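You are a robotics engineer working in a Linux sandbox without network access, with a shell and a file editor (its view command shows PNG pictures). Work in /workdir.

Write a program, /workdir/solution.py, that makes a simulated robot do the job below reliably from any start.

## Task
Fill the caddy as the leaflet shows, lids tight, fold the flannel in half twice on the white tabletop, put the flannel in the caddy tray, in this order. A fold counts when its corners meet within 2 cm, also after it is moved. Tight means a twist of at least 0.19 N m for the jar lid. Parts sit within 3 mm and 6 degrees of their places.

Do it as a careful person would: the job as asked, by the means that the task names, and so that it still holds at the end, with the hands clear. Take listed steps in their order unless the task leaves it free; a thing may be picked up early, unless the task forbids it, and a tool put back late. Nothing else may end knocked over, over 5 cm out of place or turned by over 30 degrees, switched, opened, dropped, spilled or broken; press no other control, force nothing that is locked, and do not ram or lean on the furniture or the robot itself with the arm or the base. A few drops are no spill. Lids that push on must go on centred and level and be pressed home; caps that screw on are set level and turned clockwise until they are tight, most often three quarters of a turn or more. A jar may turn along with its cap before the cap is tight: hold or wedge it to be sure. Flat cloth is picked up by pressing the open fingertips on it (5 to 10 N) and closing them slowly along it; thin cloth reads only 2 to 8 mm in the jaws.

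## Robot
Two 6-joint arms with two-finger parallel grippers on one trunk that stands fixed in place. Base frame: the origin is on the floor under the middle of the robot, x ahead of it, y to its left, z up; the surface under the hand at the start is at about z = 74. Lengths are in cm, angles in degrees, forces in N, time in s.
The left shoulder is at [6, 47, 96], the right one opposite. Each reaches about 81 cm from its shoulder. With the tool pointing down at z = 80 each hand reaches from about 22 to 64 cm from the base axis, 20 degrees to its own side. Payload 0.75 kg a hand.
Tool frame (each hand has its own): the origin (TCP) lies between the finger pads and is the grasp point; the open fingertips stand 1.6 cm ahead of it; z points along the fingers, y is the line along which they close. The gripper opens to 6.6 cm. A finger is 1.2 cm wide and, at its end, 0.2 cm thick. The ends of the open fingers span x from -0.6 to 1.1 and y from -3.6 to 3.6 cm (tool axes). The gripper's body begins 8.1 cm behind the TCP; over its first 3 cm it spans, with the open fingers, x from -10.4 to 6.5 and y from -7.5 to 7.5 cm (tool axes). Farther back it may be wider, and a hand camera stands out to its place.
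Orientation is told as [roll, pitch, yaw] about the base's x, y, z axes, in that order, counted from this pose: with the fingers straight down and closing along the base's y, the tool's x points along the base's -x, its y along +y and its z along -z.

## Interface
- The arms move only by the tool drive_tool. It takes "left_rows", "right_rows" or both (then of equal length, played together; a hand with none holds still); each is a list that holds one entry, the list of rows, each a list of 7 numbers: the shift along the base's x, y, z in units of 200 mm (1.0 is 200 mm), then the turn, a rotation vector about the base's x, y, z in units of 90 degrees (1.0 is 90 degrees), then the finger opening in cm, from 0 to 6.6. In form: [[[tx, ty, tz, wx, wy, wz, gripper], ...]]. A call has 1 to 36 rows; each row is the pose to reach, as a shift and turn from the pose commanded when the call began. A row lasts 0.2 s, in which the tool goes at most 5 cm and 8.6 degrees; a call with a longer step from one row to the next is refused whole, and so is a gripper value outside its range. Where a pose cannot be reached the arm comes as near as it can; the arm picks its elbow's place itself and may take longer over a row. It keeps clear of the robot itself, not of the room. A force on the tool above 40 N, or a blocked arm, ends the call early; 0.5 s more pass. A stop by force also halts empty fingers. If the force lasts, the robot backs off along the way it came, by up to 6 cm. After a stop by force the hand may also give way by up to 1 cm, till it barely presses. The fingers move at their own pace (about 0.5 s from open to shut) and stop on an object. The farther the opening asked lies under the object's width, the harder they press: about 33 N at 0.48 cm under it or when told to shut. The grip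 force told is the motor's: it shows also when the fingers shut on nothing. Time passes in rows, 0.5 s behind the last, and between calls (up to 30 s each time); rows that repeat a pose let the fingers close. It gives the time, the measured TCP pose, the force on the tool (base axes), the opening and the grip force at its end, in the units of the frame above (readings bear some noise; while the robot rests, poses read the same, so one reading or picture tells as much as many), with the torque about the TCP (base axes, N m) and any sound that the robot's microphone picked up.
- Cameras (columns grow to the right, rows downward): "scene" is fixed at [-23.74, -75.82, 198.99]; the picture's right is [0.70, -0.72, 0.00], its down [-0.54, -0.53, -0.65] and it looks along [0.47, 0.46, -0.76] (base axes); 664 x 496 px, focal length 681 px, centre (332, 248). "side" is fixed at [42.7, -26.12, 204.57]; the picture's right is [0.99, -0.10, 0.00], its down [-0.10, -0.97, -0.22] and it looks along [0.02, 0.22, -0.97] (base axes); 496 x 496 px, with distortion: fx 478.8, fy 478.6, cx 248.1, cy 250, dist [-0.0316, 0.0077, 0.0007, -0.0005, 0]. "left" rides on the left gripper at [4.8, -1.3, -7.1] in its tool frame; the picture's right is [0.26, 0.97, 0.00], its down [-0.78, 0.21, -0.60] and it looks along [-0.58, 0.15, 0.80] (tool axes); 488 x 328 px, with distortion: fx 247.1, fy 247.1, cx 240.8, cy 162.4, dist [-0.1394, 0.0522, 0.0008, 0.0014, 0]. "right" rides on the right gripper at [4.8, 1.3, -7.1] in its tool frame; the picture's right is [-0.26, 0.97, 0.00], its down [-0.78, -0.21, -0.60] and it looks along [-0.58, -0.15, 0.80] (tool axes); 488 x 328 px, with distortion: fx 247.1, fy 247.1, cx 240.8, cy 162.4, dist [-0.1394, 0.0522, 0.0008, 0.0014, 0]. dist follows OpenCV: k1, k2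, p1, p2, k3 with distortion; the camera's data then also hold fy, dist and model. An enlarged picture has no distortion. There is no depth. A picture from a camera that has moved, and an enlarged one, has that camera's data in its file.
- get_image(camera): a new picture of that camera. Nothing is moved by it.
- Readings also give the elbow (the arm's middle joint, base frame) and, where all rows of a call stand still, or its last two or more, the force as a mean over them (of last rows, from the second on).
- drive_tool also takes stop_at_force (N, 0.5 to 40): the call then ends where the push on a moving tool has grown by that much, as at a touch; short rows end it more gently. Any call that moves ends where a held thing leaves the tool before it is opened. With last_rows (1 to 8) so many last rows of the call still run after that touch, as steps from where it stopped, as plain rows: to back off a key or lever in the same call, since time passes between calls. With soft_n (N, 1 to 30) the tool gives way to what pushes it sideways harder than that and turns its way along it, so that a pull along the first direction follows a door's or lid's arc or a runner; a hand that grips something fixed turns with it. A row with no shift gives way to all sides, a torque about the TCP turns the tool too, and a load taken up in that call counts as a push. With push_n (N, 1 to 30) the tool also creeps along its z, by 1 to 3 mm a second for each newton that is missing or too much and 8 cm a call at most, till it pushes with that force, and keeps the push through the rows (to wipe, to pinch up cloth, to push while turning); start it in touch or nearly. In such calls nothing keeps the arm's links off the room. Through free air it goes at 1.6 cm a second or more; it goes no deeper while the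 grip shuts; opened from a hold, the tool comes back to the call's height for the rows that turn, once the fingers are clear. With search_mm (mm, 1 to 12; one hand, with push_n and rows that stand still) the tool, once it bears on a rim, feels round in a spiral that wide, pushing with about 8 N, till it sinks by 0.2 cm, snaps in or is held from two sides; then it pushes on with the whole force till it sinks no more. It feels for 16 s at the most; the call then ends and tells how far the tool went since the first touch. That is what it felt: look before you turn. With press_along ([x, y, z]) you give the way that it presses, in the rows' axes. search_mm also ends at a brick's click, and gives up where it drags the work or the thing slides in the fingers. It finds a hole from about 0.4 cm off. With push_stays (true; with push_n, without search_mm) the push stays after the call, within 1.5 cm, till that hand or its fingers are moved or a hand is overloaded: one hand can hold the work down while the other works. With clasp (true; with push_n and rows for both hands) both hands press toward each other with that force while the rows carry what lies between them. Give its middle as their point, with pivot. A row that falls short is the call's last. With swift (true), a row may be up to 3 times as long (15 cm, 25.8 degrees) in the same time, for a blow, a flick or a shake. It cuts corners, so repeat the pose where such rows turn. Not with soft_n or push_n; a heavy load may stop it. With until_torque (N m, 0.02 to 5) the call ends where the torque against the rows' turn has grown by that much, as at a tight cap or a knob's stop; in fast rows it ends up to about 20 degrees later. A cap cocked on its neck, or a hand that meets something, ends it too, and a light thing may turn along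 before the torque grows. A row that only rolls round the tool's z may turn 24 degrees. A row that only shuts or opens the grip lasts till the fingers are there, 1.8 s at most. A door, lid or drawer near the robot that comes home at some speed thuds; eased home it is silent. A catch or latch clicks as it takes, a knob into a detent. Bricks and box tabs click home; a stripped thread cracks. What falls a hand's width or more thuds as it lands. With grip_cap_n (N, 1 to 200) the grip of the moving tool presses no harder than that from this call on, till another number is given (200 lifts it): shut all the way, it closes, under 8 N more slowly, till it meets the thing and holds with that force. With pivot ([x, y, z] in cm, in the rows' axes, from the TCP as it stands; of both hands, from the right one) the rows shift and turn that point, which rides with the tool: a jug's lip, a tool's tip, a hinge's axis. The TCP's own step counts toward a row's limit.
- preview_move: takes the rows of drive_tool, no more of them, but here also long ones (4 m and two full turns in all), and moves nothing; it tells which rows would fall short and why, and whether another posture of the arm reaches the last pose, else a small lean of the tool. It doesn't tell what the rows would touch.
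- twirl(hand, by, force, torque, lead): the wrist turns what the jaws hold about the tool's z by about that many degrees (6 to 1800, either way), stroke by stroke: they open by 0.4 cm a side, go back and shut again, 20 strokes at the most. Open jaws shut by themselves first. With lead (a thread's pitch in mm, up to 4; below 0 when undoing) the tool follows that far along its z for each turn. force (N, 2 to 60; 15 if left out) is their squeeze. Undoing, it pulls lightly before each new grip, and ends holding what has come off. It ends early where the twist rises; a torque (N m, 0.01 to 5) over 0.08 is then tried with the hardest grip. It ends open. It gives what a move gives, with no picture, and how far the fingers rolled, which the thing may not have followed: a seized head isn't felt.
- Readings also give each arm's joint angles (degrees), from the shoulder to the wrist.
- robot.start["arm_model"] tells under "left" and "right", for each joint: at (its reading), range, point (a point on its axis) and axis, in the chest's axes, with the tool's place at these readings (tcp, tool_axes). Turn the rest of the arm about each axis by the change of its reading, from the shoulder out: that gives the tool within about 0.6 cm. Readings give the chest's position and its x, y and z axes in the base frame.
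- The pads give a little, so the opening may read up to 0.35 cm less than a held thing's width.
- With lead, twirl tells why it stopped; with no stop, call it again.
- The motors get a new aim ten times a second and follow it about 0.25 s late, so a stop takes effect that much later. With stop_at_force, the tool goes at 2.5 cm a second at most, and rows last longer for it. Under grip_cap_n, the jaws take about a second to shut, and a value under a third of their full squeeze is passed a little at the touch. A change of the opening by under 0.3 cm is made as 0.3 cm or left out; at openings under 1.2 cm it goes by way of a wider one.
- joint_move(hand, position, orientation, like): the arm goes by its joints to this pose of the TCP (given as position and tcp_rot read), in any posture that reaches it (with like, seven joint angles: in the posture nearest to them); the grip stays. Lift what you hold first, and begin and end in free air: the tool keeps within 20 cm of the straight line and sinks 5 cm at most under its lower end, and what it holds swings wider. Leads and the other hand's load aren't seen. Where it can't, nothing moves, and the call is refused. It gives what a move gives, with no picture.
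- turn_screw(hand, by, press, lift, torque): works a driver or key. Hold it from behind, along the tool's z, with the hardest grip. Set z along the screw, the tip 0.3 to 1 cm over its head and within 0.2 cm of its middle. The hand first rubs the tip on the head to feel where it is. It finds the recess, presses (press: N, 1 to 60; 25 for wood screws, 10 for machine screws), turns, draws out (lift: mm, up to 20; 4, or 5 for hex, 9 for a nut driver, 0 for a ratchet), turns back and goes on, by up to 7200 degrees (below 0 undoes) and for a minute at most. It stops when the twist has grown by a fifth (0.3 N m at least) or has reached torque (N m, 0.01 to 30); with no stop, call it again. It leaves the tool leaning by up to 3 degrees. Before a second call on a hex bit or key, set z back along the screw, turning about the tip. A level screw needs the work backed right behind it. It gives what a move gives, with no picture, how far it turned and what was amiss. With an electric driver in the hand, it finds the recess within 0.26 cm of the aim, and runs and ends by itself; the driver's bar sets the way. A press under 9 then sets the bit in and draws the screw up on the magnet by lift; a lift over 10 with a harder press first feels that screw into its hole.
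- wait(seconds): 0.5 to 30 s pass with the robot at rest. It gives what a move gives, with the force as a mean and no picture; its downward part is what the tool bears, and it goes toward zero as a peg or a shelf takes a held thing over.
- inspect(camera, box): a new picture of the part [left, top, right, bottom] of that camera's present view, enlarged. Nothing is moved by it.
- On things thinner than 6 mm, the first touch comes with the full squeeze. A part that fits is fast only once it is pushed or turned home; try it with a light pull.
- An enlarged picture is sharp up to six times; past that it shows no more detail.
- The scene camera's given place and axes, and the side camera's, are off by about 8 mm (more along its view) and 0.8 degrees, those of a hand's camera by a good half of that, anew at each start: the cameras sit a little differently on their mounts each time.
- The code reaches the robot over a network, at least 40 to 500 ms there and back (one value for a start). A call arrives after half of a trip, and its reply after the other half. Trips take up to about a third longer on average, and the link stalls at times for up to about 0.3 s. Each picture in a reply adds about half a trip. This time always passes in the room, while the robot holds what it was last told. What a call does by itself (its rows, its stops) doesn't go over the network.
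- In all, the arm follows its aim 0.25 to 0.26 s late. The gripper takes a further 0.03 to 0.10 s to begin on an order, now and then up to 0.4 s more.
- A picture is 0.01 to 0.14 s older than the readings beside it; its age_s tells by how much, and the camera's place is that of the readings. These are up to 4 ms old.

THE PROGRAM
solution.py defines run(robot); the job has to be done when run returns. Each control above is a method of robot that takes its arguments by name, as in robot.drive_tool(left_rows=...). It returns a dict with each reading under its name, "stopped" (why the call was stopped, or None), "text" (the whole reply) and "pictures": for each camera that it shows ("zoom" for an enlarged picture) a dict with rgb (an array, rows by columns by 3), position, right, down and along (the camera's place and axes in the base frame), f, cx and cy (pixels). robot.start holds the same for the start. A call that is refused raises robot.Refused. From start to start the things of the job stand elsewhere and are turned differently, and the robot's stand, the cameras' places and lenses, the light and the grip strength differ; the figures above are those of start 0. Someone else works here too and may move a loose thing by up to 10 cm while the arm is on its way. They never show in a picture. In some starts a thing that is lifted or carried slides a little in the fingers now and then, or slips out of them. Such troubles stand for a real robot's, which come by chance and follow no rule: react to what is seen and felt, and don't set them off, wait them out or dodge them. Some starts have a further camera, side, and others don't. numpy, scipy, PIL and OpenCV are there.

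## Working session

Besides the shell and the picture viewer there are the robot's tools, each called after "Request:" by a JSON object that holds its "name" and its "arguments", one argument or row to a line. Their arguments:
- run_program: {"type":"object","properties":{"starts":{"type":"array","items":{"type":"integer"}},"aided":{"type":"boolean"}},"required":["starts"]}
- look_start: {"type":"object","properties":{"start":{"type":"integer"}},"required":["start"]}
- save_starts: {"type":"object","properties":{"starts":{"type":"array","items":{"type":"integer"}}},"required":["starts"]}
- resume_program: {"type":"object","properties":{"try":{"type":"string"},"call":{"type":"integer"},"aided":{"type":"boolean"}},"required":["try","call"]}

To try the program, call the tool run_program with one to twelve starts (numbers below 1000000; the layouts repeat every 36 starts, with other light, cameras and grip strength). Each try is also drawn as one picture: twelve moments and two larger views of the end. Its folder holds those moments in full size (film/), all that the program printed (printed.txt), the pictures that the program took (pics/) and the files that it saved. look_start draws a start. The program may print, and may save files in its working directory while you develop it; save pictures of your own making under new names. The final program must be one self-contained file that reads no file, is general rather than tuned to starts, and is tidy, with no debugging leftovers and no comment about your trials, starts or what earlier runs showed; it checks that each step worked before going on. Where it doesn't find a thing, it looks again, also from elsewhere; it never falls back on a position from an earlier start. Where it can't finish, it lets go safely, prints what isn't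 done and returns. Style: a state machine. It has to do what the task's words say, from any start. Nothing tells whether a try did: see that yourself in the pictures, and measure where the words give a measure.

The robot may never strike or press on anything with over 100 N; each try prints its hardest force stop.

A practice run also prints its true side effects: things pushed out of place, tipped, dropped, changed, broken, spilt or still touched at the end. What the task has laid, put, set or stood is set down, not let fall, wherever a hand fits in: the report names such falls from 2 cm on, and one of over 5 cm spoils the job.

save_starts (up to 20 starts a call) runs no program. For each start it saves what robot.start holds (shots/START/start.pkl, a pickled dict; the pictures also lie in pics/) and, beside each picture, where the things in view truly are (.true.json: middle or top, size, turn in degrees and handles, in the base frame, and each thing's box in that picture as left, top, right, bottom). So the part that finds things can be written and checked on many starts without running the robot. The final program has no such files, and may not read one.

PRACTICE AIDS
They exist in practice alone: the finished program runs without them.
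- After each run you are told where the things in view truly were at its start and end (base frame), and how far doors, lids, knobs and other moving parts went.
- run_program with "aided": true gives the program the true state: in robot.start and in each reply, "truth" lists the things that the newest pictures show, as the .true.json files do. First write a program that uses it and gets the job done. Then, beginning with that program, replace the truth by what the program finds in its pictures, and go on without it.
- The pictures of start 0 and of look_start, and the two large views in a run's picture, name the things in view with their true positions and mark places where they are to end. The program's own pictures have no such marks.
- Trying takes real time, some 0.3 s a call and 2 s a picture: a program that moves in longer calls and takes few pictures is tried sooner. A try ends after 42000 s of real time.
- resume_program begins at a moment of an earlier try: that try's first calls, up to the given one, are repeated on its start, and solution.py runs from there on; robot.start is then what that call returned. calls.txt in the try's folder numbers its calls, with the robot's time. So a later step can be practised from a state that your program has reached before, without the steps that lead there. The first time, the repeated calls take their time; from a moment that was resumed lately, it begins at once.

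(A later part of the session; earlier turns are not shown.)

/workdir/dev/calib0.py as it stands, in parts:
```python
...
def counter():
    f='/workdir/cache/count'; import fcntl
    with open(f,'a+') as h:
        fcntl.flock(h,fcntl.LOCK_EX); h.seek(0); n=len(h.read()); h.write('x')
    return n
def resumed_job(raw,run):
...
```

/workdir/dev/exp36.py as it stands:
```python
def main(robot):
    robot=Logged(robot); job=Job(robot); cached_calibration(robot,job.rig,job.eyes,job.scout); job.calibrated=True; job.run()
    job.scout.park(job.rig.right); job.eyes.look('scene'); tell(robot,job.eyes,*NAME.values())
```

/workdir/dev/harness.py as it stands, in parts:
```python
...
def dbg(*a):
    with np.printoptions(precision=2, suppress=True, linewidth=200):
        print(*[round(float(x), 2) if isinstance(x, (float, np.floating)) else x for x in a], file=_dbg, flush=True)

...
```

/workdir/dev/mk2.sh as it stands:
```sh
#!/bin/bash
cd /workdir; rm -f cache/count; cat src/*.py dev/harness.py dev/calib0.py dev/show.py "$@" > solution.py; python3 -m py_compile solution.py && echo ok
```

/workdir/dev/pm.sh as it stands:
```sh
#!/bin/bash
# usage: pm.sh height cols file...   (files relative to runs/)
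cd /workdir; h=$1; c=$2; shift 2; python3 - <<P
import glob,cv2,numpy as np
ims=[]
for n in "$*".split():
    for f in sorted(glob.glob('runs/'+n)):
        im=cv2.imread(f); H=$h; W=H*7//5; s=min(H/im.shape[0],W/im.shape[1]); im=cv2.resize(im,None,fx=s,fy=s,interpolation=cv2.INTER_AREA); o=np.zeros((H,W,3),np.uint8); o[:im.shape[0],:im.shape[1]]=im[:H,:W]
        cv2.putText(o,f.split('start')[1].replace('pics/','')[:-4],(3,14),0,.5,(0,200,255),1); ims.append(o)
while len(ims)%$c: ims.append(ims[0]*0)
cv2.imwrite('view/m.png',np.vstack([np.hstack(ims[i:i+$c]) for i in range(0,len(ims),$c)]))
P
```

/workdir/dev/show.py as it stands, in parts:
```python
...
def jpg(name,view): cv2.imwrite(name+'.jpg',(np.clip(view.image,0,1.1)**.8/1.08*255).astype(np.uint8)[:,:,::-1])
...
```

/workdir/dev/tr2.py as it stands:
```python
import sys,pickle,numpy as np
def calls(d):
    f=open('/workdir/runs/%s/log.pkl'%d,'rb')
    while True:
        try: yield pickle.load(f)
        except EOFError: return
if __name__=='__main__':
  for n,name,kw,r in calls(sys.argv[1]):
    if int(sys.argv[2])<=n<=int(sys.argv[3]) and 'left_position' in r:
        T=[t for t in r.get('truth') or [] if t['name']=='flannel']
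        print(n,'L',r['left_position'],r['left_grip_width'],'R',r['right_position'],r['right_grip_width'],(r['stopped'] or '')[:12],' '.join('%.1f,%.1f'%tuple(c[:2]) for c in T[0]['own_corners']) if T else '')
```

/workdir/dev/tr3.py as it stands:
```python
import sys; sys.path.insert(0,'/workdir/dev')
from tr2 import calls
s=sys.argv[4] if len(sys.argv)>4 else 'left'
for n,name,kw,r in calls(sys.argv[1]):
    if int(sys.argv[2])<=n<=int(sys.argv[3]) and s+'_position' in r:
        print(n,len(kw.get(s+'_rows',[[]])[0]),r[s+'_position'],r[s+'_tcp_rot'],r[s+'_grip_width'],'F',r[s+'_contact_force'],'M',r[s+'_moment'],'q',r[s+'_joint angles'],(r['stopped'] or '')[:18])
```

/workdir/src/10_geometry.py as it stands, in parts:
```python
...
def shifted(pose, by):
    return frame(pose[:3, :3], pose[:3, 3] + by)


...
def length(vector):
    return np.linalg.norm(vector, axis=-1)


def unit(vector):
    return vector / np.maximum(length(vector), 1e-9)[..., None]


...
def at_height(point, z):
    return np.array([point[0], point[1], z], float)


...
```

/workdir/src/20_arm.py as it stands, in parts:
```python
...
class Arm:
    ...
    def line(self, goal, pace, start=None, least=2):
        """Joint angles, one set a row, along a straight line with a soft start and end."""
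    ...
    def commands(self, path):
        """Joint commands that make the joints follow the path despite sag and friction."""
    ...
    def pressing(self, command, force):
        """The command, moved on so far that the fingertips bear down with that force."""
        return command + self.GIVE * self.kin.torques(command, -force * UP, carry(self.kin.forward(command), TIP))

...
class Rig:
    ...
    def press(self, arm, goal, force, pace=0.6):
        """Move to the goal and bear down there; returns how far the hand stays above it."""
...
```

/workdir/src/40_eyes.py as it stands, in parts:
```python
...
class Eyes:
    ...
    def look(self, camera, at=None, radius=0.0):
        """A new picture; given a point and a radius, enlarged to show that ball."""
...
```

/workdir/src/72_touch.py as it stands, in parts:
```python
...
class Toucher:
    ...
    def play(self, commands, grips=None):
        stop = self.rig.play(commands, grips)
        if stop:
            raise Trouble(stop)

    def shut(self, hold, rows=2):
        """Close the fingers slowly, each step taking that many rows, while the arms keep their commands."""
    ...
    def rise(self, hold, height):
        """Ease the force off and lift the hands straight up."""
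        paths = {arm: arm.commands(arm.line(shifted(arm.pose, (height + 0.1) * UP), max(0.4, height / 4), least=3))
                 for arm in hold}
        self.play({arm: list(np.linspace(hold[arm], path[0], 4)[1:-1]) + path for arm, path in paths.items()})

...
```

Request:
{"name": "run_program", "arguments": {
  "starts": [3602],
  "aided": true
}}

```text
start 3602: the program ran to its end; ended at 53 s after 42 calls; force stops 0; side effects: flannel is still touched; picture: runs/139_start3602/film.png
truly, at the start (base frame, cm): caddy middle [49.0, -27.3, 75.5], turned -7.0 degrees; soaking jar middle [29.2, 21.6, 76.8], turned -34.0 degrees; ring sieve middle [51.7, 45.2, 76.3], turned 97.0 degrees; silver wash bottle middle [38.8, 37.7, 78.5], turned 160.0 degrees; eye loupe middle [31.7, 42.3, 76.2], turned -136.0 degrees; ring brush middle [40.4, 31.8, 78.5], turned -93.0 degrees; jar lid middle [54.3, 36.7, 74.7], turned -100.0 degrees; bottle cap middle [44.9, 23.0, 75.0], turned 52.0 degrees; flannel middle [45.9, 6.4, 74.2], its own corners [[29.5, 19.3, 74.4], [32.6, -9.2, 74.2], [62.1, -6.4, 74.1], [59.3, 22.1, 74.1]], 97% lying open; white tabletop top [56.2, 7.5, 74.0], turned -90.0 degrees; caddy tray top [49.6, -22.8, 74.8], turned -7.0 degrees
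truly, at the end (base frame, cm): caddy middle [49.0, -27.3, 75.5], turned -7.0 degrees; soaking jar middle [28.9, 21.1, 81.1], turned 66.0 degrees; ring sieve middle [51.7, 45.2, 76.3], turned 97.0 degrees; silver wash bottle middle [38.8, 37.7, 78.5], turned 160.0 degrees; eye loupe middle [31.7, 42.3, 76.2], turned -136.0 degrees; ring brush middle [40.4, 31.8, 78.5], turned -93.0 degrees; jar lid middle [54.3, 36.7, 74.7], turned -100.0 degrees; bottle cap middle [41.0, 26.8, 75.0], turned -13.0 degrees; flannel middle [39.0, 12.3, 78.3], its own corners [[29.1, 21.1, 84.7], [25.9, 2.9, 74.2], [55.2, -0.8, 74.1], [44.4, 27.0, 74.1]], 62% lying open; white tabletop top [56.2, 7.5, 74.0], turned -90.0 degrees; caddy tray top [49.6, -22.8, 74.8], turned -7.0 degrees
```

```bash
cd /workdir && grep -vE '^(survey|calib)' runs/139_start3602/debug.txt | cut -c1-250;  dev/pm.sh 300 4 139_start3602/{pinch,arc,up6,s}.jpg
```

```text
UNDER jar 0.03
> pinch 0.22 [ 0.5 -2.4 -2.4] [29.5, 21.7, 76.9] 2 6.78
> arc 0.22 [ 0.6 -2.4  2.4] [27.2, 26.2, 76.6] 90 6.07
> up1 0.22 [ 0.6 -2.4  2.4] [27.2, 26.2, 76.6] 90 6.24
> up2 0.22 [ 0.7 -2.3  2.5] [27.9, 24.3, 76.7] 92 5.45
> up3 0.22 [ 0.5 -1.3  3.2] [28.4, 22.9, 77.2] 110 5.32
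> up4 0.22 [0.1 0.  3.5] [29.0, 21.1, 78.1] 132 5.21
> up5 0.22 [0.1 0.  3.5] [29.0, 21.1, 79.6] 131 5.25
> up6 0.22 [0.1 0.  3.5] [29.0, 21.1, 81.1] 131 5.27
```

View /workdir/view/m.png

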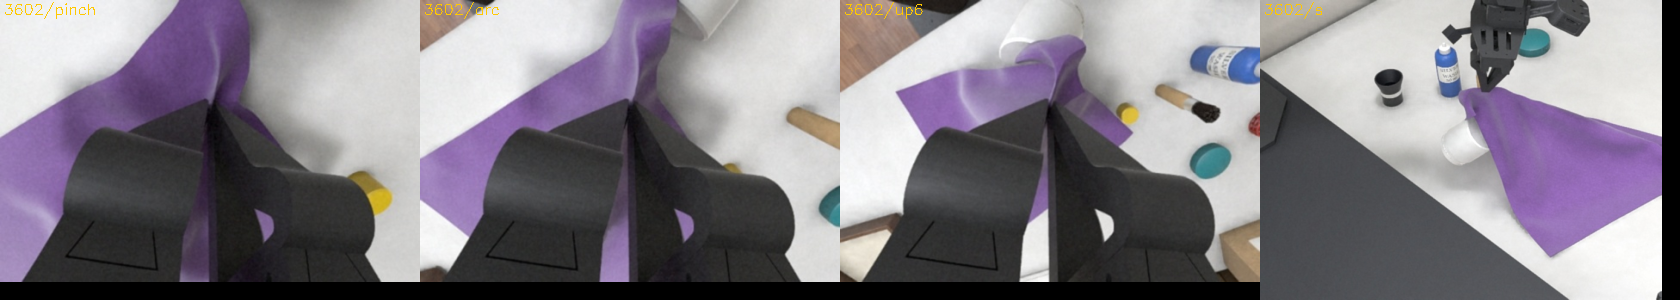

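```bash
cd /workdir && cat > dev/exp84.py <<'E'
def main(raw):
    robot,job=resumed_job(raw,'137_start3602'); rig=job.rig; L,R=rig.arms; F=job.folder; L.grip=0.0; v=counter()
    R.lag=R.pressing(R.q+R.lag,16)-R.q
    def spy(s):
        jpg(s,job.eyes.look('left')); T=robot.truth; C=np.array(T['flannel']['own_corners']); dbg('>',s,L.force,R.force,R.width,C[0]-T['soaking jar']['centre'],T['soaking jar']['tilt'],length(C[0]-R.tip))
    way=unit(at_height(L.place-R.place,0)); spy('begin')
    hold={R:R.pressing(R.q+R.lag,-8)}; F.shut(hold); spy('shut')
    rig.press(L,L.pose,20); F.rise(hold,0.4); P=R.pose
    for k in range(1,9):
        stop=rig.play({R:R.commands(R.line(shifted(P,-1.5*k*way),.6))}); spy('pull%d'%k)
        T=robot.truth
        if stop or length((np.array(T['flannel']['own_corners'][0])-T['soaking jar']['centre']))>4.0 or length(R.force)>36: break
E
dev/mk2.sh dev/exp84.py
```

```text
ok
```

Request:
{"name": "resume_program", "arguments": {
  "try": "137_start3602",
  "call": 31,
  "aided": true
}}

```text
start 3602: the program ran to its end; ended at 83 s after 21 calls; force stops 0; side effects: soak jar is still touched; flannel is still touched; picture: runs/140_start3602/film.png
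truly, at the start (base frame, cm): caddy middle [49.0, -27.3, 75.5], turned -7.0 degrees; soaking jar middle [29.2, 21.6, 76.8], turned -34.0 degrees; ring sieve middle [51.7, 45.2, 76.3], turned 97.0 degrees; silver wash bottle middle [38.8, 37.7, 78.5], turned 160.0 degrees; eye loupe middle [31.7, 42.3, 76.2], turned -136.0 degrees; ring brush middle [40.4, 31.8, 78.5], turned -93.0 degrees; jar lid middle [54.3, 36.7, 74.7], turned -100.0 degrees; bottle cap middle [44.9, 23.0, 75.0], turned 52.0 degrees; flannel middle [45.9, 6.4, 74.2], its own corners [[29.5, 19.3, 74.4], [32.6, -9.2, 74.2], [62.1, -6.4, 74.1], [59.3, 22.1, 74.1]], 97% lying open; white tabletop top [56.2, 7.5, 74.0], turned -90.0 degrees; caddy tray top [49.6, -22.8, 74.8], turned -7.0 degrees
truly, at the end (base frame, cm): caddy middle [49.0, -27.3, 75.5], turned -7.0 degrees; soaking jar middle [29.5, 21.3, 76.8], turned -34.0 degrees; ring sieve middle [51.7, 45.2, 76.3], turned 97.0 degrees; silver wash bottle middle [38.8, 37.7, 78.5], turned 160.0 degrees; eye loupe middle [31.7, 42.3, 76.2], turned -136.0 degrees; ring brush middle [40.4, 31.8, 78.5], turned -93.0 degrees; jar lid middle [54.3, 36.7, 74.7], turned -100.0 degrees; bottle cap middle [44.9, 23.0, 75.0], turned 52.0 degrees; flannel middle [50.1, -1.1, 74.7], its own corners [[36.8, -3.4, 74.1], [38.0, -12.2, 74.3], [66.3, -8.6, 74.1], [53.6, 17.5, 74.1]], 69% lying open; white tabletop top [56.2, 7.5, 74.0], turned -90.0 degrees; caddy tray top [49.6, -22.8, 74.8], turned -7.0 degrees; leaflet middle [75.7, -15.6, 87.3], turned -90.0 degrees
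```

```bash
cd /workdir && cat runs/140_start3602/debug.txt | cut -c1-250
```

```text
> begin [-1.7  2.2  2.8] [ 0.6  1.7 13.2] 4.0 [ 0.3 -2.4 -2.4] 0 21.24
> shut [-1.1   1.48  2.66] [ 1.61  2.89 11.01] 0.2 [ 0.3 -2.4 -2.4] 0 21.19
> pull1 [-2.1  1.7 16.7] [11.  17.5  1. ] 0.2 [ 0.3 -2.4 -2.4] 0 21.55
> pull2 [-1.4  2.7 17.5] [ 9.9 17.8  1.5] 0.2 [ 0.3 -2.4 -2.4] 0 22.36
> pull3 [-0.8  1.8 16.7] [ 8.9 18.5  1.6] 0.2 [ 0.3 -2.4 -2.4] 0 23.0
> pull4 [-0.9  1.5 16.6] [ 4.7 15.4 -1.9] 0.2 [ 0.3 -2.4 -2.4] 0 23.65
> pull5 [-0.5  0.5 13.8] [ 4.7 17.5  0. ] 0.2 [ 0.3 -2.4 -2.4] 0 24.04
> pull6 [ 1.3 -1.6 15.4] [-8.3  5.1  5.8] 0.2 [ 0.3 -2.4 -2.4] 0 24.31
> pull7 [ 2.  -1.1 13.8] [-18.4  -1.2  11.3] 0.2 [ 0.4 -2.3 -2.4] 0 24.43
> pull8 [ 1.6 -1.2 12.7] [-12.3  -9.7  11.4] 0.2 [  7.3 -24.7  -2.7] 0 15.68
```

```bash
cd /workdir && dev/mk2.sh dev/exp36.py; cat dev/c2.sh
```

```text
ok
#!/bin/bash
# compact cloth results of a run
cd /workdir; for d in runs/$1*; do echo -n "${d#runs/*start}: "; tr '\n' ' ' < $d/debug.txt | grep -oE "gaps \[[^]]*\]|grip [0-9.]+ Q|clamp [0-9.]+ Q-tip( [-0-9.]+){3}|seen err( [-0-9.]+){2}|Q-tip( [-0-9.]+){3} Emoved( [-0-9.]+){2}|end SPREAD [0-9.]+ Q-E( [-0-9.]+){3}|scoop [0-9.]+|AGAIN|true( [0-9]+\.[0-9]){4}|TRAY [^|]*|tray SPREAD [0-9.]+|TROUBLE [0-9]+" | awk '/gaps/{g=$0;next} {if(g)printf "%s|",g; g=""; printf "%s|",$0}' | sed 's/SPREAD //g; s/  */ /g'; echo; done
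```

Request:
{"name": "run_program", "arguments": {
  "starts": [3605,3615,3616,3618,3619,3620,3621,3622,3623,3625],
  "aided": true
}}

```text
start 3605: the program ran to its end; ended at 1025 s after 589 calls; force stops 0; side effects: none; picture: runs/141_start3605/film.png
truly, at the start (base frame, cm): caddy middle [42.6, -23.0, 75.5], turned -103.0 degrees; soaking jar middle [37.6, 34.5, 76.8], turned 132.0 degrees; ring sieve middle [23.0, 14.5, 76.3], turned -157.0 degrees; silver wash bottle middle [47.4, 30.4, 78.5], turned -160.0 degrees; eye loupe middle [32.1, 26.0, 76.2], turned 107.0 degrees; ring brush middle [21.6, 41.1, 78.5], turned -73.0 degrees; jar lid middle [52.7, 47.9, 74.7], turned 97.0 degrees; bottle cap middle [38.5, 45.5, 75.0], turned -8.0 degrees; flannel middle [43.2, 9.5, 74.2], its own corners [[26.9, 22.2, 74.1], [29.9, -6.2, 74.3], [59.5, -3.3, 74.1], [56.6, 25.2, 74.1]], 96% lying open; white tabletop top [51.2, 12.5, 74.0], turned -90.0 degrees; caddy tray top [47.0, -24.0, 74.8], turned -103.0 degrees; leaflet middle [71.5, -2.9, 87.3], turned -89.0 degrees
truly, at the end (base frame, cm): caddy middle [42.6, -23.0, 75.5], turned -103.0 degrees; soaking jar middle [34.2, -14.4, 77.6], turned -96.0 degrees; ring sieve middle [34.3, -14.3, 77.5], turned -44.0 degrees; silver wash bottle middle [30.7, -20.9, 79.3], turned 134.0 degrees; eye loupe middle [29.2, -27.4, 77.0], turned 52.0 degrees; ring brush middle [34.8, -25.2, 79.4], turned -87.0 degrees; jar lid middle [34.2, -14.4, 80.0], turned 52.0 degrees; bottle cap middle [30.7, -20.9, 83.4], turned -44.0 degrees; flannel middle [47.7, 4.3, 74.2], its own corners [[62.0, 0.4, 74.1], [33.9, -4.8, 74.1], [33.9, -4.7, 74.3], [62.0, -0.1, 74.2]], 49% lying open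; white tabletop top [51.2, 12.5, 74.0], turned -90.0 degrees; caddy tray top [47.0, -24.0, 74.8], turned -103.0 degrees; leaflet middle [71.5, -2.9, 87.3], turned -89.0 degrees
hand_over: the cap is not where it was
fold_twice: the fingers do not hold the flannel as meant
fold_twice: the fingers do not hold the flannel as meant
fold_twice: the fingers do not hold the flannel as meant
fold_twice: the fingers do not hold the flannel as meant
not done: fold it again, put it in the tray

start 3615: the program ran to its end; ended at 159 s after 113 calls; force stops 1, the hardest at 40 N; side effects: none; picture: runs/141_start3615/film.png
truly, at the start (base frame, cm): caddy middle [40.8, -27.4, 75.5], turned 94.0 degrees; soaking jar middle [53.3, 26.9, 76.8], turned -82.0 degrees; ring sieve middle [28.7, 30.4, 76.3], turned -65.0 degrees; silver wash bottle middle [30.9, -2.3, 78.5], turned 114.0 degrees; eye loupe middle [49.2, 48.7, 76.2], turned 84.0 degrees; ring brush middle [50.5, 43.9, 78.5], turned -67.0 degrees; jar lid middle [35.7, 48.7, 74.7], turned 28.0 degrees; bottle cap middle [43.0, 26.5, 75.0], turned 8.0 degrees; flannel middle [48.2, 4.5, 74.2], its own corners [[31.9, 17.2, 74.1], [34.9, -11.2, 74.3], [64.5, -8.3, 74.1], [61.6, 20.2, 74.1]], 96% lying open; white tabletop top [56.2, 7.5, 74.0], turned -90.0 degrees; caddy tray top [36.3, -27.7, 74.8], turned 94.0 degrees
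truly, at the end (base frame, cm): caddy middle [40.8, -27.4, 75.5], turned 94.0 degrees; soaking jar middle [51.3, -33.1, 77.6], turned -88.0 degrees; ring sieve middle [28.7, 30.4, 76.3], turned -65.0 degrees; silver wash bottle middle [30.9, -2.3, 78.5], turned 114.0 degrees; eye loupe middle [49.2, 48.7, 76.2], turned 84.0 degrees; ring brush middle [50.5, 43.9, 78.5], turned -67.0 degrees; jar lid middle [35.7, 48.7, 74.7], turned 28.0 degrees; bottle cap middle [43.0, 26.5, 75.0], turned 8.0 degrees; flannel middle [48.2, 4.5, 74.2], its own corners [[31.9, 17.2, 74.1], [34.9, -11.2, 74.3], [64.5, -8.3, 74.1], [61.6, 20.2, 74.1]], 96% lying open; white tabletop top [56.2, 7.5, 74.0], turned -90.0 degrees; caddy tray top [36.2, -27.7, 74.8], turned 94.0 degrees
seat: stopped in row 2 (right hand): the force on the tool passed its limit at 40 N (the readings are from after the stop); the commanded pose is now the measured one
recover: the jar has shifted in the fingers
recover: the jar has shifted in the fingers
recover: the jar has shifted in the fingers
while letting go: the jar has shifted in the fingers
not done: seat the jar, seat the sieve, seat the lid, seat the bottle, seat the cap, seat the loupe, seat the brush, fold the flannel once, fold it again, put it in the tray

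start 3616: the program ran to its end; ended at 899 s after 539 calls; force stops 0; side effects: none; picture: runs/141_start3616/film.png
truly, at the start (base frame, cm): caddy middle [51.3, -32.4, 75.5], turned -94.0 degrees; soaking jar middle [38.0, 27.4, 76.8], turned -116.0 degrees; ring sieve middle [43.7, 44.2, 76.3], turned -139.0 degrees; silver wash bottle middle [29.2, 22.9, 78.5], turned -161.0 degrees; eye loupe middle [49.2, 34.4, 76.2], turned -169.0 degrees; ring brush middle [33.6, 37.5, 78.5], turned -94.0 degrees; jar lid middle [28.6, 29.8, 74.7], turned 79.0 degrees; bottle cap middle [33.9, 53.4, 75.0], turned 145.0 degrees; flannel middle [48.2, 4.5, 74.2], its own corners [[31.9, 17.2, 74.1], [34.9, -11.2, 74.3], [64.5, -8.3, 74.1], [61.6, 20.2, 74.1]], 96% lying open; white tabletop top [56.2, 7.5, 74.0], turned -90.0 degrees; caddy tray top [55.9, -32.8, 74.8], turned -94.0 degrees
truly, at the end (base frame, cm): caddy middle [51.3, -32.4, 75.5], turned -94.0 degrees; soaking jar middle [41.8, -25.3, 77.6], turned 3.0 degrees; ring sieve middle [41.7, -25.4, 77.5], turned -48.0 degrees; silver wash bottle middle [39.3, -32.3, 79.3], turned 151.0 degrees; eye loupe middle [38.8, -39.0, 77.0], turned 119.0 degrees; ring brush middle [44.1, -35.9, 79.3], turned -93.0 degrees; jar lid middle [41.8, -25.3, 80.0], turned 71.0 degrees; bottle cap middle [39.3, -32.3, 83.4], turned 52.0 degrees; flannel middle [55.5, -32.9, 75.2], its own corners [[47.7, -38.8, 74.9], [48.0, -39.2, 75.6], [48.5, -39.4, 75.3], [47.7, -39.3, 75.0]], 26% lying open; white tabletop top [56.2, 7.5, 74.0], turned -90.0 degrees; caddy tray top [55.9, -32.8, 74.8], turned -94.0 degrees; leaflet middle [78.1, -8.0, 87.3], turned -90.0 degrees
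done

start 3618: the program ran to its end; ended at 207 s after 116 calls; force stops 1, the hardest at 40 N; side effects: none; picture: runs/141_start3618/film.png
truly, at the start (base frame, cm): caddy middle [44.5, -30.5, 75.5], turned -67.0 degrees; soaking jar middle [37.9, 36.3, 76.8], turned -117.0 degrees; ring sieve middle [50.6, 37.3, 76.3], turned 74.0 degrees; silver wash bottle middle [57.1, 29.5, 78.5], turned 10.0 degrees; eye loupe middle [28.6, 10.4, 76.2], turned 101.0 degrees; ring brush middle [38.5, 45.5, 78.5], turned -67.0 degrees; jar lid middle [28.3, 46.5, 74.7], turned -106.0 degrees; bottle cap middle [35.1, 51.2, 75.0], turned -34.0 degrees; flannel middle [50.1, 4.4, 74.2], its own corners [[33.8, 17.2, 74.1], [36.9, -11.3, 74.3], [66.0, -8.5, 75.0], [63.4, 20.1, 74.1]], 97% lying open; white tabletop top [56.2, 7.5, 74.0], turned -90.0 degrees; caddy tray top [48.8, -28.8, 74.8], turned -67.0 degrees
truly, at the end (base frame, cm): caddy middle [44.5, -30.5, 75.5], turned -67.0 degrees; soaking jar middle [32.9, -28.4, 77.6], turned -166.0 degrees; ring sieve middle [50.6, 37.3, 76.3], turned 74.0 degrees; silver wash bottle middle [57.1, 29.5, 78.5], turned 10.0 degrees; eye loupe middle [28.6, 10.4, 76.2], turned 101.0 degrees; ring brush middle [38.5, 45.5, 78.5], turned -67.0 degrees; jar lid middle [28.3, 46.5, 74.7], turned -106.0 degrees; bottle cap middle [35.1, 51.2, 75.0], turned -34.0 degrees; flannel middle [50.1, 4.4, 74.2], its own corners [[33.8, 17.2, 74.1], [36.9, -11.3, 74.3], [66.0, -8.5, 75.0], [63.4, 20.1, 74.1]], 97% lying open; white tabletop top [56.2, 7.5, 74.0], turned -90.0 degrees; caddy tray top [48.8, -28.8, 74.8], turned -67.0 degrees
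seat: stopped in row 1 (right hand): the force on the tool passed its limit at 40 N (the readings are from after the stop); the commanded pose is now the measured one
recover: the jar has shifted in the fingers
recover: the jar has shifted in the fingers
recover: the jar has shifted in the fingers
while letting go: the jar has shifted in the fingers
not done: seat the jar, seat the sieve, seat the lid, seat the bottle, seat the cap, seat the loupe, seat the brush, fold the flannel once, fold it again, put it in the tray

start 3619: the program ran to its end; ended at 1111 s after 602 calls; force stops 0; side effects: none; picture: runs/141_start3619/film.png
truly, at the start (base frame, cm): caddy middle [42.9, -26.8, 75.5], turned 72.0 degrees; soaking jar middle [46.1, 28.6, 76.8], turned 1.0 degrees; ring sieve middle [42.8, 37.4, 76.3], turned -128.0 degrees; silver wash bottle middle [37.6, 22.7, 78.5], turned 158.0 degrees; eye loupe middle [47.1, 54.6, 76.2], turned -9.0 degrees; ring brush middle [49.8, 47.4, 78.5], turned -78.0 degrees; jar lid middle [33.1, 42.3, 74.7], turned -77.0 degrees; bottle cap middle [27.5, 23.8, 75.0], turned 15.0 degrees; flannel middle [47.4, 6.7, 74.2], its own corners [[30.4, 18.4, 74.1], [35.1, -9.8, 74.3], [64.4, -5.1, 74.1], [59.8, 23.2, 74.1]], 97% lying open; white tabletop top [56.2, 7.5, 74.0], turned -90.0 degrees; caddy tray top [38.5, -25.3, 74.8], turned 72.0 degrees; supply carton middle [80.5, 47.0, 79.0], turned -87.0 degrees
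truly, at the end (base frame, cm): caddy middle [42.9, -26.8, 75.5], turned 72.0 degrees; soaking jar middle [50.3, -35.9, 77.6], turned 105.0 degrees; ring sieve middle [50.4, -36.0, 77.5], turned -73.0 degrees; silver wash bottle middle [54.6, -29.7, 79.3], turned 113.0 degrees; eye loupe middle [56.6, -23.4, 77.0], turned -157.0 degrees; ring brush middle [50.7, -25.2, 79.3], turned 128.0 degrees; jar lid middle [50.3, -35.9, 80.0], turned -171.0 degrees; bottle cap middle [54.6, -29.7, 83.4], turned -21.0 degrees; flannel middle [38.3, -25.3, 75.2], its own corners [[29.3, -29.5, 74.9], [29.5, -29.4, 75.7], [29.9, -29.9, 75.3], [28.9, -29.6, 75.0]], 26% lying open; white tabletop top [56.2, 7.5, 74.0], turned -90.0 degrees; caddy tray top [38.5, -25.3, 74.8], turned 72.0 degrees
hand_over: the jar is not where it was
done

start 3620: the program ran to its end; ended at 934 s after 550 calls; force stops 0; side effects: none; picture: runs/141_start3620/film.png
truly, at the start (base frame, cm): caddy middle [38.1, -32.7, 75.5], turned -70.0 degrees; soaking jar middle [22.0, -1.2, 76.8], turned 49.0 degrees; ring sieve middle [48.7, 48.6, 76.3], turned -50.0 degrees; silver wash bottle middle [37.4, 53.2, 78.5], turned 144.0 degrees; eye loupe middle [44.5, 36.2, 76.2], turned -50.0 degrees; ring brush middle [32.3, 47.7, 78.5], turned -55.0 degrees; jar lid middle [24.7, 30.0, 74.7], turned 173.0 degrees; bottle cap middle [21.8, 7.6, 75.0], turned -155.0 degrees; flannel middle [44.4, 8.5, 74.2], its own corners [[28.7, 22.0, 74.1], [30.4, -6.5, 74.3], [60.1, -5.1, 74.1], [58.5, 23.6, 74.1]], 97% lying open; white tabletop top [51.2, 7.5, 74.0], turned -90.0 degrees; caddy tray top [42.5, -31.1, 74.8], turned -70.0 degrees; leaflet middle [72.2, -1.6, 87.3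], turned -88.0 degrees
truly, at the end (base frame, cm): caddy middle [38.1, -32.7, 75.5], turned -70.0 degrees; soaking jar middle [26.5, -30.1, 77.6], turned -7.0 degrees; ring sieve middle [26.5, -30.0, 77.5], turned 134.0 degrees; silver wash bottle middle [27.1, -37.5, 79.3], turned 67.0 degrees; eye loupe middle [29.3, -43.7, 77.0], turned -99.0 degrees; ring brush middle [32.8, -38.9, 79.3], turned -172.0 degrees; jar lid middle [26.5, -30.1, 80.0], turned 178.0 degrees; bottle cap middle [27.1, -37.5, 83.4], turned 95.0 degrees; flannel middle [42.7, -32.3, 75.4], its own corners [[39.6, -41.5, 74.9], [37.5, -41.2, 75.4], [37.9, -41.4, 75.2], [40.5, -41.2, 75.1]], 25% lying open; white tabletop top [51.2, 7.5, 74.0], turned -90.0 degrees; caddy tray top [42.4, -31.1, 74.8], turned -70.0 degrees
stow: the fingertip does not slide on the table
done

start 3621: the program ran to its end; ended at 970 s after 548 calls; force stops 1, the hardest at 40 N; side effects: none; picture: runs/141_start3621/film.png
truly, at the start (base frame, cm): caddy middle [39.7, -29.6, 75.5], turned 15.0 degrees; soaking jar middle [31.7, 21.8, 76.8], turned 30.0 degrees; ring sieve middle [27.0, 7.2, 76.3], turned -28.0 degrees; silver wash bottle middle [39.2, 30.1, 78.5], turned 151.0 degrees; eye loupe middle [56.8, 28.0, 76.2], turned 35.0 degrees; ring brush middle [43.5, 36.0, 78.5], turned -54.0 degrees; jar lid middle [35.2, 38.6, 74.7], turned 11.0 degrees; bottle cap middle [48.3, 28.7, 75.0], turned 127.0 degrees; flannel middle [48.2, 4.5, 74.2], its own corners [[31.9, 17.2, 74.1], [34.9, -11.2, 74.3], [64.5, -8.3, 74.1], [61.6, 20.2, 74.1]], 96% lying open; white tabletop top [56.2, 7.5, 74.0], turned -90.0 degrees; caddy tray top [38.6, -25.2, 74.8], turned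 15.0 degrees; leaflet middle [77.3, -12.7, 87.3], turned -88.0 degrees
truly, at the end (base frame, cm): caddy middle [39.7, -29.6, 75.5], turned 15.0 degrees; soaking jar middle [36.0, -40.9, 77.6], turned 173.0 degrees; ring sieve middle [36.0, -41.0, 77.5], turned 136.0 degrees; silver wash bottle middle [43.4, -41.0, 79.3], turned 22.0 degrees; eye loupe middle [49.9, -39.4, 77.0], turned -159.0 degrees; ring brush middle [45.3, -35.4, 79.3], turned 117.0 degrees; jar lid middle [36.0, -40.9, 80.0], turned -178.0 degrees; bottle cap middle [43.4, -41.0, 83.4], turned 12.0 degrees; flannel middle [38.3, -25.7, 75.2], its own corners [[46.9, -30.5, 74.9], [46.6, -30.9, 75.7], [46.8, -30.2, 75.4], [47.1, -30.6, 75.0]], 26% lying open; white tabletop top [56.2, 7.5, 74.0], turned -90.0 degrees; caddy tray top [38.5, -25.2, 74.8], turned 15.0 degrees
hand_over: stopped in row 3 (left hand): the force on the tool passed its limit at 40 N (the readings are from after the stop); the commanded pose is now the measured one
done

start 3622: the program ran to its end; ended at 1182 s after 595 calls; force stops 0; side effects: none; picture: runs/141_start3622/film.png
truly, at the start (base frame, cm): caddy middle [39.9, -27.0, 75.5], turned 110.0 degrees; soaking jar middle [36.4, 55.4, 76.8], turned 158.0 degrees; ring sieve middle [34.0, 30.5, 76.3], turned -14.0 degrees; silver wash bottle middle [23.8, 21.4, 78.5], turned -2.0 degrees; eye loupe middle [53.1, 37.9, 76.2], turned -2.0 degrees; ring brush middle [38.7, 38.2, 78.5], turned -99.0 degrees; jar lid middle [34.2, 44.4, 74.7], turned -96.0 degrees; bottle cap middle [33.0, 37.0, 75.0], turned -108.0 degrees; flannel middle [45.4, 9.7, 74.2], its own corners [[28.8, 22.0, 74.1], [32.6, -6.3, 74.3], [62.0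, -2.7, 74.1], [58.3, 25.8, 74.1]], 97% lying open; white tabletop top [51.2, 12.5, 74.0], turned -90.0 degrees; caddy tray top [35.6, -28.5, 74.8], turned 110.0 degrees
truly, at the end (base frame, cm): caddy middle [39.9, -27.0, 75.5], turned 110.0 degrees; soaking jar middle [51.4, -29.6, 77.6], turned -53.0 degrees; ring sieve middle [51.5, -29.4, 77.5], turned 170.0 degrees; silver wash bottle middle [50.9, -22.1, 79.3], turned -65.0 degrees; eye loupe middle [48.7, -15.9, 77.0], turned -82.0 degrees; ring brush middle [45.1, -20.8, 79.3], turned 164.0 degrees; jar lid middle [51.4, -29.6, 80.0], turned -93.0 degrees; bottle cap middle [50.9, -22.1, 83.4], turned 94.0 degrees; flannel middle [34.5, -29.8, 75.5], its own corners [[30.4, -39.0, 74.9], [29.1, -37.0, 75.7], [30.0, -38.0, 75.3], [29.7, -38.5, 75.0]], 24% lying open; white tabletop top [51.2, 12.5, 74.0], turned -90.0 degrees; caddy tray top [35.5, -28.5, 74.8], turned 110.0 degrees
hand_over: the sieve is not where it was
done

start 3623: the program ran to its end; ended at 932 s after 529 calls; force stops 0; side effects: none; picture: runs/141_start3623/film.png
truly, at the start (base frame, cm): caddy middle [40.3, -25.1, 75.5], turned -88.0 degrees; soaking jar middle [28.9, 2.8, 76.8], turned 64.0 degrees; ring sieve middle [38.7, 31.3, 76.3], turned 133.0 degrees; silver wash bottle middle [55.7, 54.5, 78.5], turned 117.0 degrees; eye loupe middle [42.4, 47.9, 76.2], turned 176.0 degrees; ring brush middle [27.4, 40.9, 78.5], turned -87.0 degrees; jar lid middle [33.7, 47.4, 74.7], turned 44.0 degrees; bottle cap middle [39.1, 40.4, 75.0], turned -102.0 degrees; flannel middle [48.2, 4.5, 74.2], its own corners [[31.9, 17.2, 74.1], [34.9, -11.2, 74.3], [64.5, -8.3, 74.1], [61.6, 20.2, 74.1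]], 96% lying open; white tabletop top [56.2, 7.5, 74.0], turned -90.0 degrees; caddy tray top [44.9, -25.0, 74.8], turned -88.0 degrees
truly, at the end (base frame, cm): caddy middle [40.3, -25.1, 75.5], turned -88.0 degrees; soaking jar middle [30.1, -19.1, 77.6], turned -115.0 degrees; ring sieve middle [30.0, -19.0, 77.5], turned -87.0 degrees; silver wash bottle middle [28.4, -26.2, 79.3], turned 140.0 degrees; eye loupe middle [28.5, -32.8, 77.0], turned 89.0 degrees; ring brush middle [33.4, -29.3, 79.3], turned -82.0 degrees; jar lid middle [30.1, -19.1, 80.0], turned 17.0 degrees; bottle cap middle [28.4, -26.2, 83.4], turned -150.0 degrees; flannel middle [44.8, -24.4, 75.2], its own corners [[37.9, -31.2, 74.9], [37.7, -31.1, 75.7], [38.2, -31.3, 75.3], [37.5, -31.6, 75.0]], 26% lying open; white tabletop top [56.2, 7.5, 74.0], turned -90.0 degrees; caddy tray top [44.9, -25.0, 74.8], turned -88.0 degrees
done

start 3625: the program ran to its end; ended at 1165 s after 590 calls; force stops 0; side effects: none; picture: runs/141_start3625/film.png
truly, at the start (base frame, cm): caddy middle [42.2, -31.5, 75.5], turned -66.0 degrees; soaking jar middle [30.8, 26.0, 76.8], turned 155.0 degrees; ring sieve middle [39.4, 28.4, 76.3], turned 116.0 degrees; silver wash bottle middle [23.6, 35.7, 78.5], turned -170.0 degrees; eye loupe middle [22.7, 18.9, 76.2], turned 177.0 degrees; ring brush middle [23.2, 40.5, 78.5], turned -92.0 degrees; jar lid middle [51.4, 38.4, 74.7], turned -68.0 degrees; bottle cap middle [23.4, -10.4, 75.0], turned 41.0 degrees; flannel middle [43.2, 4.5, 74.2], its own corners [[26.9, 17.2, 74.1], [29.9, -11.2, 74.3], [59.5, -8.3, 74.1], [56.6, 20.2, 74.1]], 96% lying open; white tabletop top [51.2, 7.5, 74.0], turned -90.0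 degrees; caddy tray top [46.4, -29.6, 74.8], turned -66.0 degrees; leaflet middle [71.2, -8.6, 87.3], turned -91.0 degrees
truly, at the end (base frame, cm): caddy middle [42.2, -31.5, 75.5], turned -66.0 degrees; soaking jar middle [30.3, -29.6, 77.6], turned -49.0 degrees; ring sieve middle [30.3, -29.7, 77.5], turned -78.0 degrees; silver wash bottle middle [31.5, -37.0, 79.3], turned 156.0 degrees; eye loupe middle [34.0, -43.0, 77.0], turned 139.0 degrees; ring brush middle [37.3, -38.0, 79.3], turned -66.0 degrees; jar lid middle [30.3, -29.6, 80.0], turned -52.0 degrees; bottle cap middle [31.5, -37.0, 83.4], turned -94.0 degrees; flannel middle [45.8, -30.6, 75.2], its own corners [[42.7, -38.9, 74.9], [41.0, -39.6, 75.7], [41.6, -40.1, 75.4], [42.2, -39.6, 75.2]], 27% lying open; white tabletop top [51.2, 7.5, 74.0], turned -90.0 degrees; caddy tray top [46.4, -29.6, 74.8], turned -66.0 degrees
stow: the fingertip does not slide on the table
stow: the fingertip does not slide on the table
done
```

```bash
cd /workdir; dev/c2.sh 141; for d in runs/141_*; do echo ${d#runs/} $(cat $d/printed.txt | cut -c1-150 | tr '\n' '|'); done
```

```text
3605: TROUBLE 248|gaps [0.3 0.6]|grip 0.00 Q|TROUBLE 486|gaps [0.2 0.5]|grip 0.00 Q|TROUBLE 522|gaps [0.2 0.6]|grip 0.38 Q|TROUBLE 543|gaps [0.2 0.6]|grip 0.38 Q|TROUBLE 579|
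3615: TROUBLE 89|TROUBLE 94|TROUBLE 99|TROUBLE 104|
3616: gaps [0.4 0.5]|grip 0.25 Q|clamp 0.25 Q-tip -3.2 -2.3 2.4|seen err 0.3 0.2|Q-tip -0.0 -2.2 3.0 Emoved 0.9 0.9|end 0.81 Q-E -0.1 0.4 0.4|scoop 0.29|true 9.5 10.2 10.7 10.6|TRAY [-1. 0.] (-1, 10, 0) |tray 1.08|
3618: TROUBLE 92|TROUBLE 97|TROUBLE 102|TROUBLE 107|
3619: TROUBLE 71|gaps [0.5 0.6]|grip 0.24 Q|clamp 0.24 Q-tip -2.8 -2.0 2.1|seen err 0.1 0.7|Q-tip 0.0 -2.4 2.5 Emoved 1.1 1.0|end 1.30 Q-E -0.4 0.7 0.6|scoop 0.41|true 9.4 10.1 11.0 11.0|TRAY [1. 0.] (-1, 10, 0) |tray 1.09|
3620: gaps [1. 1.1]|grip 0.22 Q|clamp 0.21 Q-tip -2.7 -3.1 1.2|seen err 0.8 -1.2|Q-tip 0.2 -3.1 1.5 Emoved 1.5 1.5|end 3.56 Q-E -0.2 -2.2 1.2|TROUBLE 489|scoop 0.73|AGAIN|AGAIN|AGAIN|true 10.2 11.0 12.2 11.9|TRAY [-1. -0.] (-1, 10, 0) |tray 3.01|
3621: TROUBLE 134|gaps [0.3 0.5]|grip 0.24 Q|clamp 0.24 Q-tip -2.6 -1.9 1.6|seen err 0.3 -0.8|Q-tip 0.1 -1.9 2.2 Emoved 1.4 1.3|end 2.22 Q-E -0.8 -0.1 1.7|scoop 0.42|true 9.1 9.9 11.0 11.0|TRAY [-1. -0.] (-1, 10, 0) |tray 0.94|
3622: TROUBLE 106|gaps [0.5 0.5]|grip 0.25 Q|clamp 0.22 Q-tip -2.6 -2.5 2.4|seen err -0.5 -0.3|Q-tip 0.4 -2.2 3.0 Emoved 0.7 0.6|end 0.86 Q-E -0.3 0.1 0.5|scoop 0.64|AGAIN|true 8.1 9.4 10.1 11.0|TRAY [1. 0.] (-1, 10, 0) |tray 2.52|
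3623: gaps [0.4 0.6]|grip 0.26 Q|clamp 0.26 Q-tip -2.1 -2.2 2.1|seen err -0.5 -0.4|Q-tip 0.7 -1.7 2.7 Emoved 1.2 1.1|end 1.07 Q-E -0.6 0.0 0.5|scoop 0.46|true 9.1 9.7 10.8 10.8|TRAY [-1. 0.] (-1, 10, 0) |tray 0.88|
3625: gaps [0.9 1.1]|grip 0.21 Q|clamp 0.21 Q-tip -3.0 -3.3 2.2|seen err 0.4 -0.8|Q-tip 1.2 -3.4 2.5 Emoved 0.6 1.0|end 2.71 Q-E 1.0 -1.4 0.4|TROUBLE 516|TROUBLE 541|scoop 0.39|true 9.5 10.8 10.2 10.7|TRAY [-1. -0.] (-1, 10, 0) |tray 2.00|
141_start3605 hand_over: the cap is not where it was|fold_twice: the fingers do not hold the flannel as meant|fold_twice: the fingers do not hold the flannel as meant|fold_twice: the fingers do not hold the flannel as meant|fold_twice: the fingers do not hold the flannel as meant|not done: fold it again, put it in the tray|
141_start3615 seat: stopped in row 2 (right hand): the force on the tool passed its limit at 40 N (the readings are from after the stop); the commanded pose is now |recover: the jar has shifted in the fingers|recover: the jar has shifted in the fingers|recover: the jar has shifted in the fingers|while letting go: the jar has shifted in the fingers|not done: seat the jar, seat the sieve, seat the lid, seat the bottle, seat the cap, seat the loupe, seat the brush, fold the flannel once, fold it ag|
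141_start3616 done|
141_start3618 seat: stopped in row 1 (right hand): the force on the tool passed its limit at 40 N (the readings are from after the stop); the commanded pose is now |recover: the jar has shifted in the fingers|recover: the jar has shifted in the fingers|recover: the jar has shifted in the fingers|while letting go: the jar has shifted in the fingers|not done: seat the jar, seat the sieve, seat the lid, seat the bottle, seat the cap, seat the loupe, seat the brush, fold the flannel once, fold it ag|
141_start3619 hand_over: the jar is not where it was|done|
141_start3620 stow: the fingertip does not slide on the table|done|
141_start3621 hand_over: stopped in row 3 (left hand): the force on the tool passed its limit at 40 N (the readings are from after the stop); the commanded pose is |done|
141_start3622 hand_over: the sieve is not where it was|done|
141_start3623 done|
141_start3625 stow: the fingertip does not slide on the table|stow: the fingertip does not slide on the table|done|
```

```bash
cd /workdir && for s in 3615 3618 3621; do echo == $s; grep -vE '^(survey|calib)' runs/141_start$s/debug.txt | grep -m1 -B12 TROUBLE | cut -c1-170; done; python3 dev/tr3.py 141_start3615 84 89 right | cut -c1-105; python3 dev/tr3.py 141_start3618 88 92 right | cut -c1-105; python3 dev/tr3.py 141_start3621 130 136 left | cut -c1-105
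```

```text
== 3615
SLID jar 0.69 7.69 6.57 7.69
set_down 0.14 [ 1.7 -1.3 16.6]
pick right jar [ 1.6   0.   -0.1   0.31] fit [-0.01 -0.   -0.05] 0.84 155
gripped 5.08 0.09 [ 0.08  0.02 -0.25]
hold jar 5.08 [ 0.   -0.02 -0.06 -0.16  0.28] [0.01 0.01 0.02 0.25 0.2 ] 0.85 122
hold jar 5.08 [ 0.07 -0.01 -0.22  0.03 -0.76] [0.02 0.01 0.02 0.34 0.31] 0.46 65
caddy_view 0.96 138 [ 40.59 -26.84  94.69] [0.04 0.03 0.2 ]
hold jar 5.08 [-0.01  0.02 -0.    0.09  0.01] [0.01 0.01 0.02 0.29 0.21] 0.62 87
low [-0.05 -0.02  0.03  0.01  0.   -0.09] [0.03 0.02 0.05 0.23 0.29 0.23] 0.79 49
enter jar 0.02 -0.31 [-0.13 -0.04  1.05] [-0.4  0.6  4. ]
down 0.45 -0.2 [0.05 0.02 0.25] [-6.6 -1.2 18.4]

TROUBLE 89 seat stopped in row 2 (right hand): the force on the tool passed its limit at 40 N (the readings are from after the stop); the commanded pose is now the measur
== 3618
hold jar 5.04 [ 0.06 -0.01 -0.05 -0.   -1.1 ] [0.01 0.01 0.02 0.37 0.21] 0.5 73
set_down 0.14 [ 0.5 -2.4 10.9]
pick right jar [1.8  0.   1.16 0.61] fit [-0.02  0.02 -0.1 ] 0.74 139
gripped 5.04 0.09 [ 0.05 -0.13 -0.39]
hold jar 5.04 [-0.03 -0.02 -0.05 -0.14  0.19] [0.01 0.01 0.02 0.27 0.26] 0.67 94
hold jar 5.04 [ 0.05  0.03 -0.21  0.31 -0.33] [0.01 0.01 0.02 0.3  0.22] 0.63 85
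caddy_view 0.97 197 [ 44.34 -30.46 -66.93] [0.04 0.02 0.15]
hold jar 5.04 [-0.01 -0.01  0.02  0.04  0.1 ] [0.01 0.01 0.03 0.29 0.22] 0.54 74
low [ 0.1   0.   -0.01 -0.09 -0.01 -0.43] [0.03 0.02 0.04 0.14 0.12 0.1 ] 0.9 187
enter jar 0.05 -0.06 [-0.05 -0.02  1.3 ] [0.4 0.3 4.5]
down 0.36 -0.2 [0.09 0.06 0.16] [-5.8 -4.  20.6]

TROUBLE 92 seat stopped in row 1 (right hand): the force on the tool passed its limit at 40 N (the readings are from after the stop); the commanded pose is now the measur
== 3621
hold sieve 1.23 [ 0.03  0.   -0.    0.04 -0.23] [0.09 0.04 0.11 0.61 1.2 ] 0.93 38
caddy_view 0.95 83 [ 39.29 -30.31  14.33] [0.09 0.03 0.28]
hold sieve 1.23 [ 0.    0.   -0.14 -0.05  0.49] [0.08 0.04 0.1  0.6  1.06] 0.98 41
low [ 0.04  0.01 -0.06  0.05 -0.   -0.11] [0.16 0.04 0.06 0.27 0.29 0.24] 0.96 45
enter sieve 0.02 0.05 [0.02 0.   4.45] [1.  1.1 4.6]
down 0.05 1.18 [-0.05  0.1   1.23] [1.2 0.7 3.3]
low [-0.03  0.01 -0.11  0.12 -0.04  0.09] [0.04 0.02 0.04 0.26 0.19 0.14] 0.97 154
seated sieve [ 0.04 -0.07  0.11] [0.19 0.02] [0.19 0.14 0.34 1.79 1.85] 1.0 10
TRUE ring sieve [ -6.43 -10.08   3.5 ] [36.1, -41.0, 77.5] 0 [75.2, 79.9]
UNDER lid 18.28
pick left lid [ 1.37  0.21 -0.81 -1.95] fit [ 0.44 -0.14 -0.61] 0.93 76

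TROUBLE 134 hand_over stopped in row 3 (left hand): the force on the tool passed its limit at 40 N (the readings are from after the stop); the commanded pose is now the m
85 2 [51.41, -32.95, 81.31] [-0.2, 0.1, 16.1] 5.08 F [2.1, 0.0, 3.8] M [-0.15, 0.23, 0.05] q [17.3, 35.1,
86 3 [51.45, -32.99, 81.04] [-0.4, -0.4, 16.2] 5.08 F [9.7, 2.4, -2.8] M [0.01, 0.3, -0.03] q [17.3, 35.1
87 6 [51.33, -33.03, 79.59] [-0.4, 0.0, 16.2] 5.08 F [-0.4, 0.6, 4.0] M [-0.05, 0.19, -0.05] q [17.3, 36.
88 5 [51.48, -32.99, 78.8] [-0.3, -0.6, 16.2] 5.08 F [-6.6, -1.2, 18.4] M [-0.29, 0.08, -0.01] q [17.3, 3
89 4 [51.39, -32.91, 78.62] [-0.3, -0.4, 16.3] 6.08 F [-2.5, 0.0, 1.1] M [0.03, -0.24, -0.05] q [17.4, 37
88 2 [32.76, -28.57, 81.54] [0.3, -1.0, 34.4] 5.04 F [-2.3, -2.1, 3.1] M [-0.08, 0.23, -0.03] q [34.4, 12
89 3 [32.65, -28.62, 80.98] [0.3, -0.8, 34.4] 5.04 F [-0.4, -1.0, 2.1] M [0.04, 0.02, -0.01] q [34.4, 13.
90 6 [32.65, -28.61, 79.81] [0.2, -0.6, 34.4] 5.04 F [0.4, 0.3, 4.5] M [-0.1, 0.16, 0.01] q [34.4, 15.3, 
91 5 [32.79, -28.56, 78.68] [0.3, -1.2, 34.8] 5.04 F [-5.8, -4.0, 20.6] M [-0.07, -0.14, 0.17] q [34.3, 1
92 4 [32.81, -28.55, 78.67] [0.5, -1.2, 34.2] 5.34 F [0.4, 0.7, 6.6] M [-0.31, -0.14, -0.01] q [34.2, 17.
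130 3 [35.25, 38.82, 77.7] [-0.8, -12.2, -43.7] 6.57 F [-5.7, 1.6, 3.3] M [-0.02, 0.26, -0.07] q [10.9, 1
131 2 [35.31, 38.77, 75.85] [-0.8, -12.2, -43.8] 6.57 F [-5.8, 0.9, 3.3] M [-0.02, 0.22, -0.09] q [10.9, 
132 3 [35.39, 38.76, 75.75] [-0.5, -12.1, -44.2] 6.6 F [-11.8, 6.2, 24.4] M [-0.34, 0.91, -0.33] q [11.1,
133 3 [35.42, 38.73, 75.74] [-0.6, -12.3, -44.8] 6.6 F [-12.8, 8.1, 30.5] M [-0.47, 1.28, -0.54] q [11.0,
134 3 [35.4, 38.74, 75.75] [-0.7, -12.3, -44.7] 6.6 F [-3.2, 1.5, 6.6] M [-0.06, 0.11, -0.09] q [10.9, 17
```

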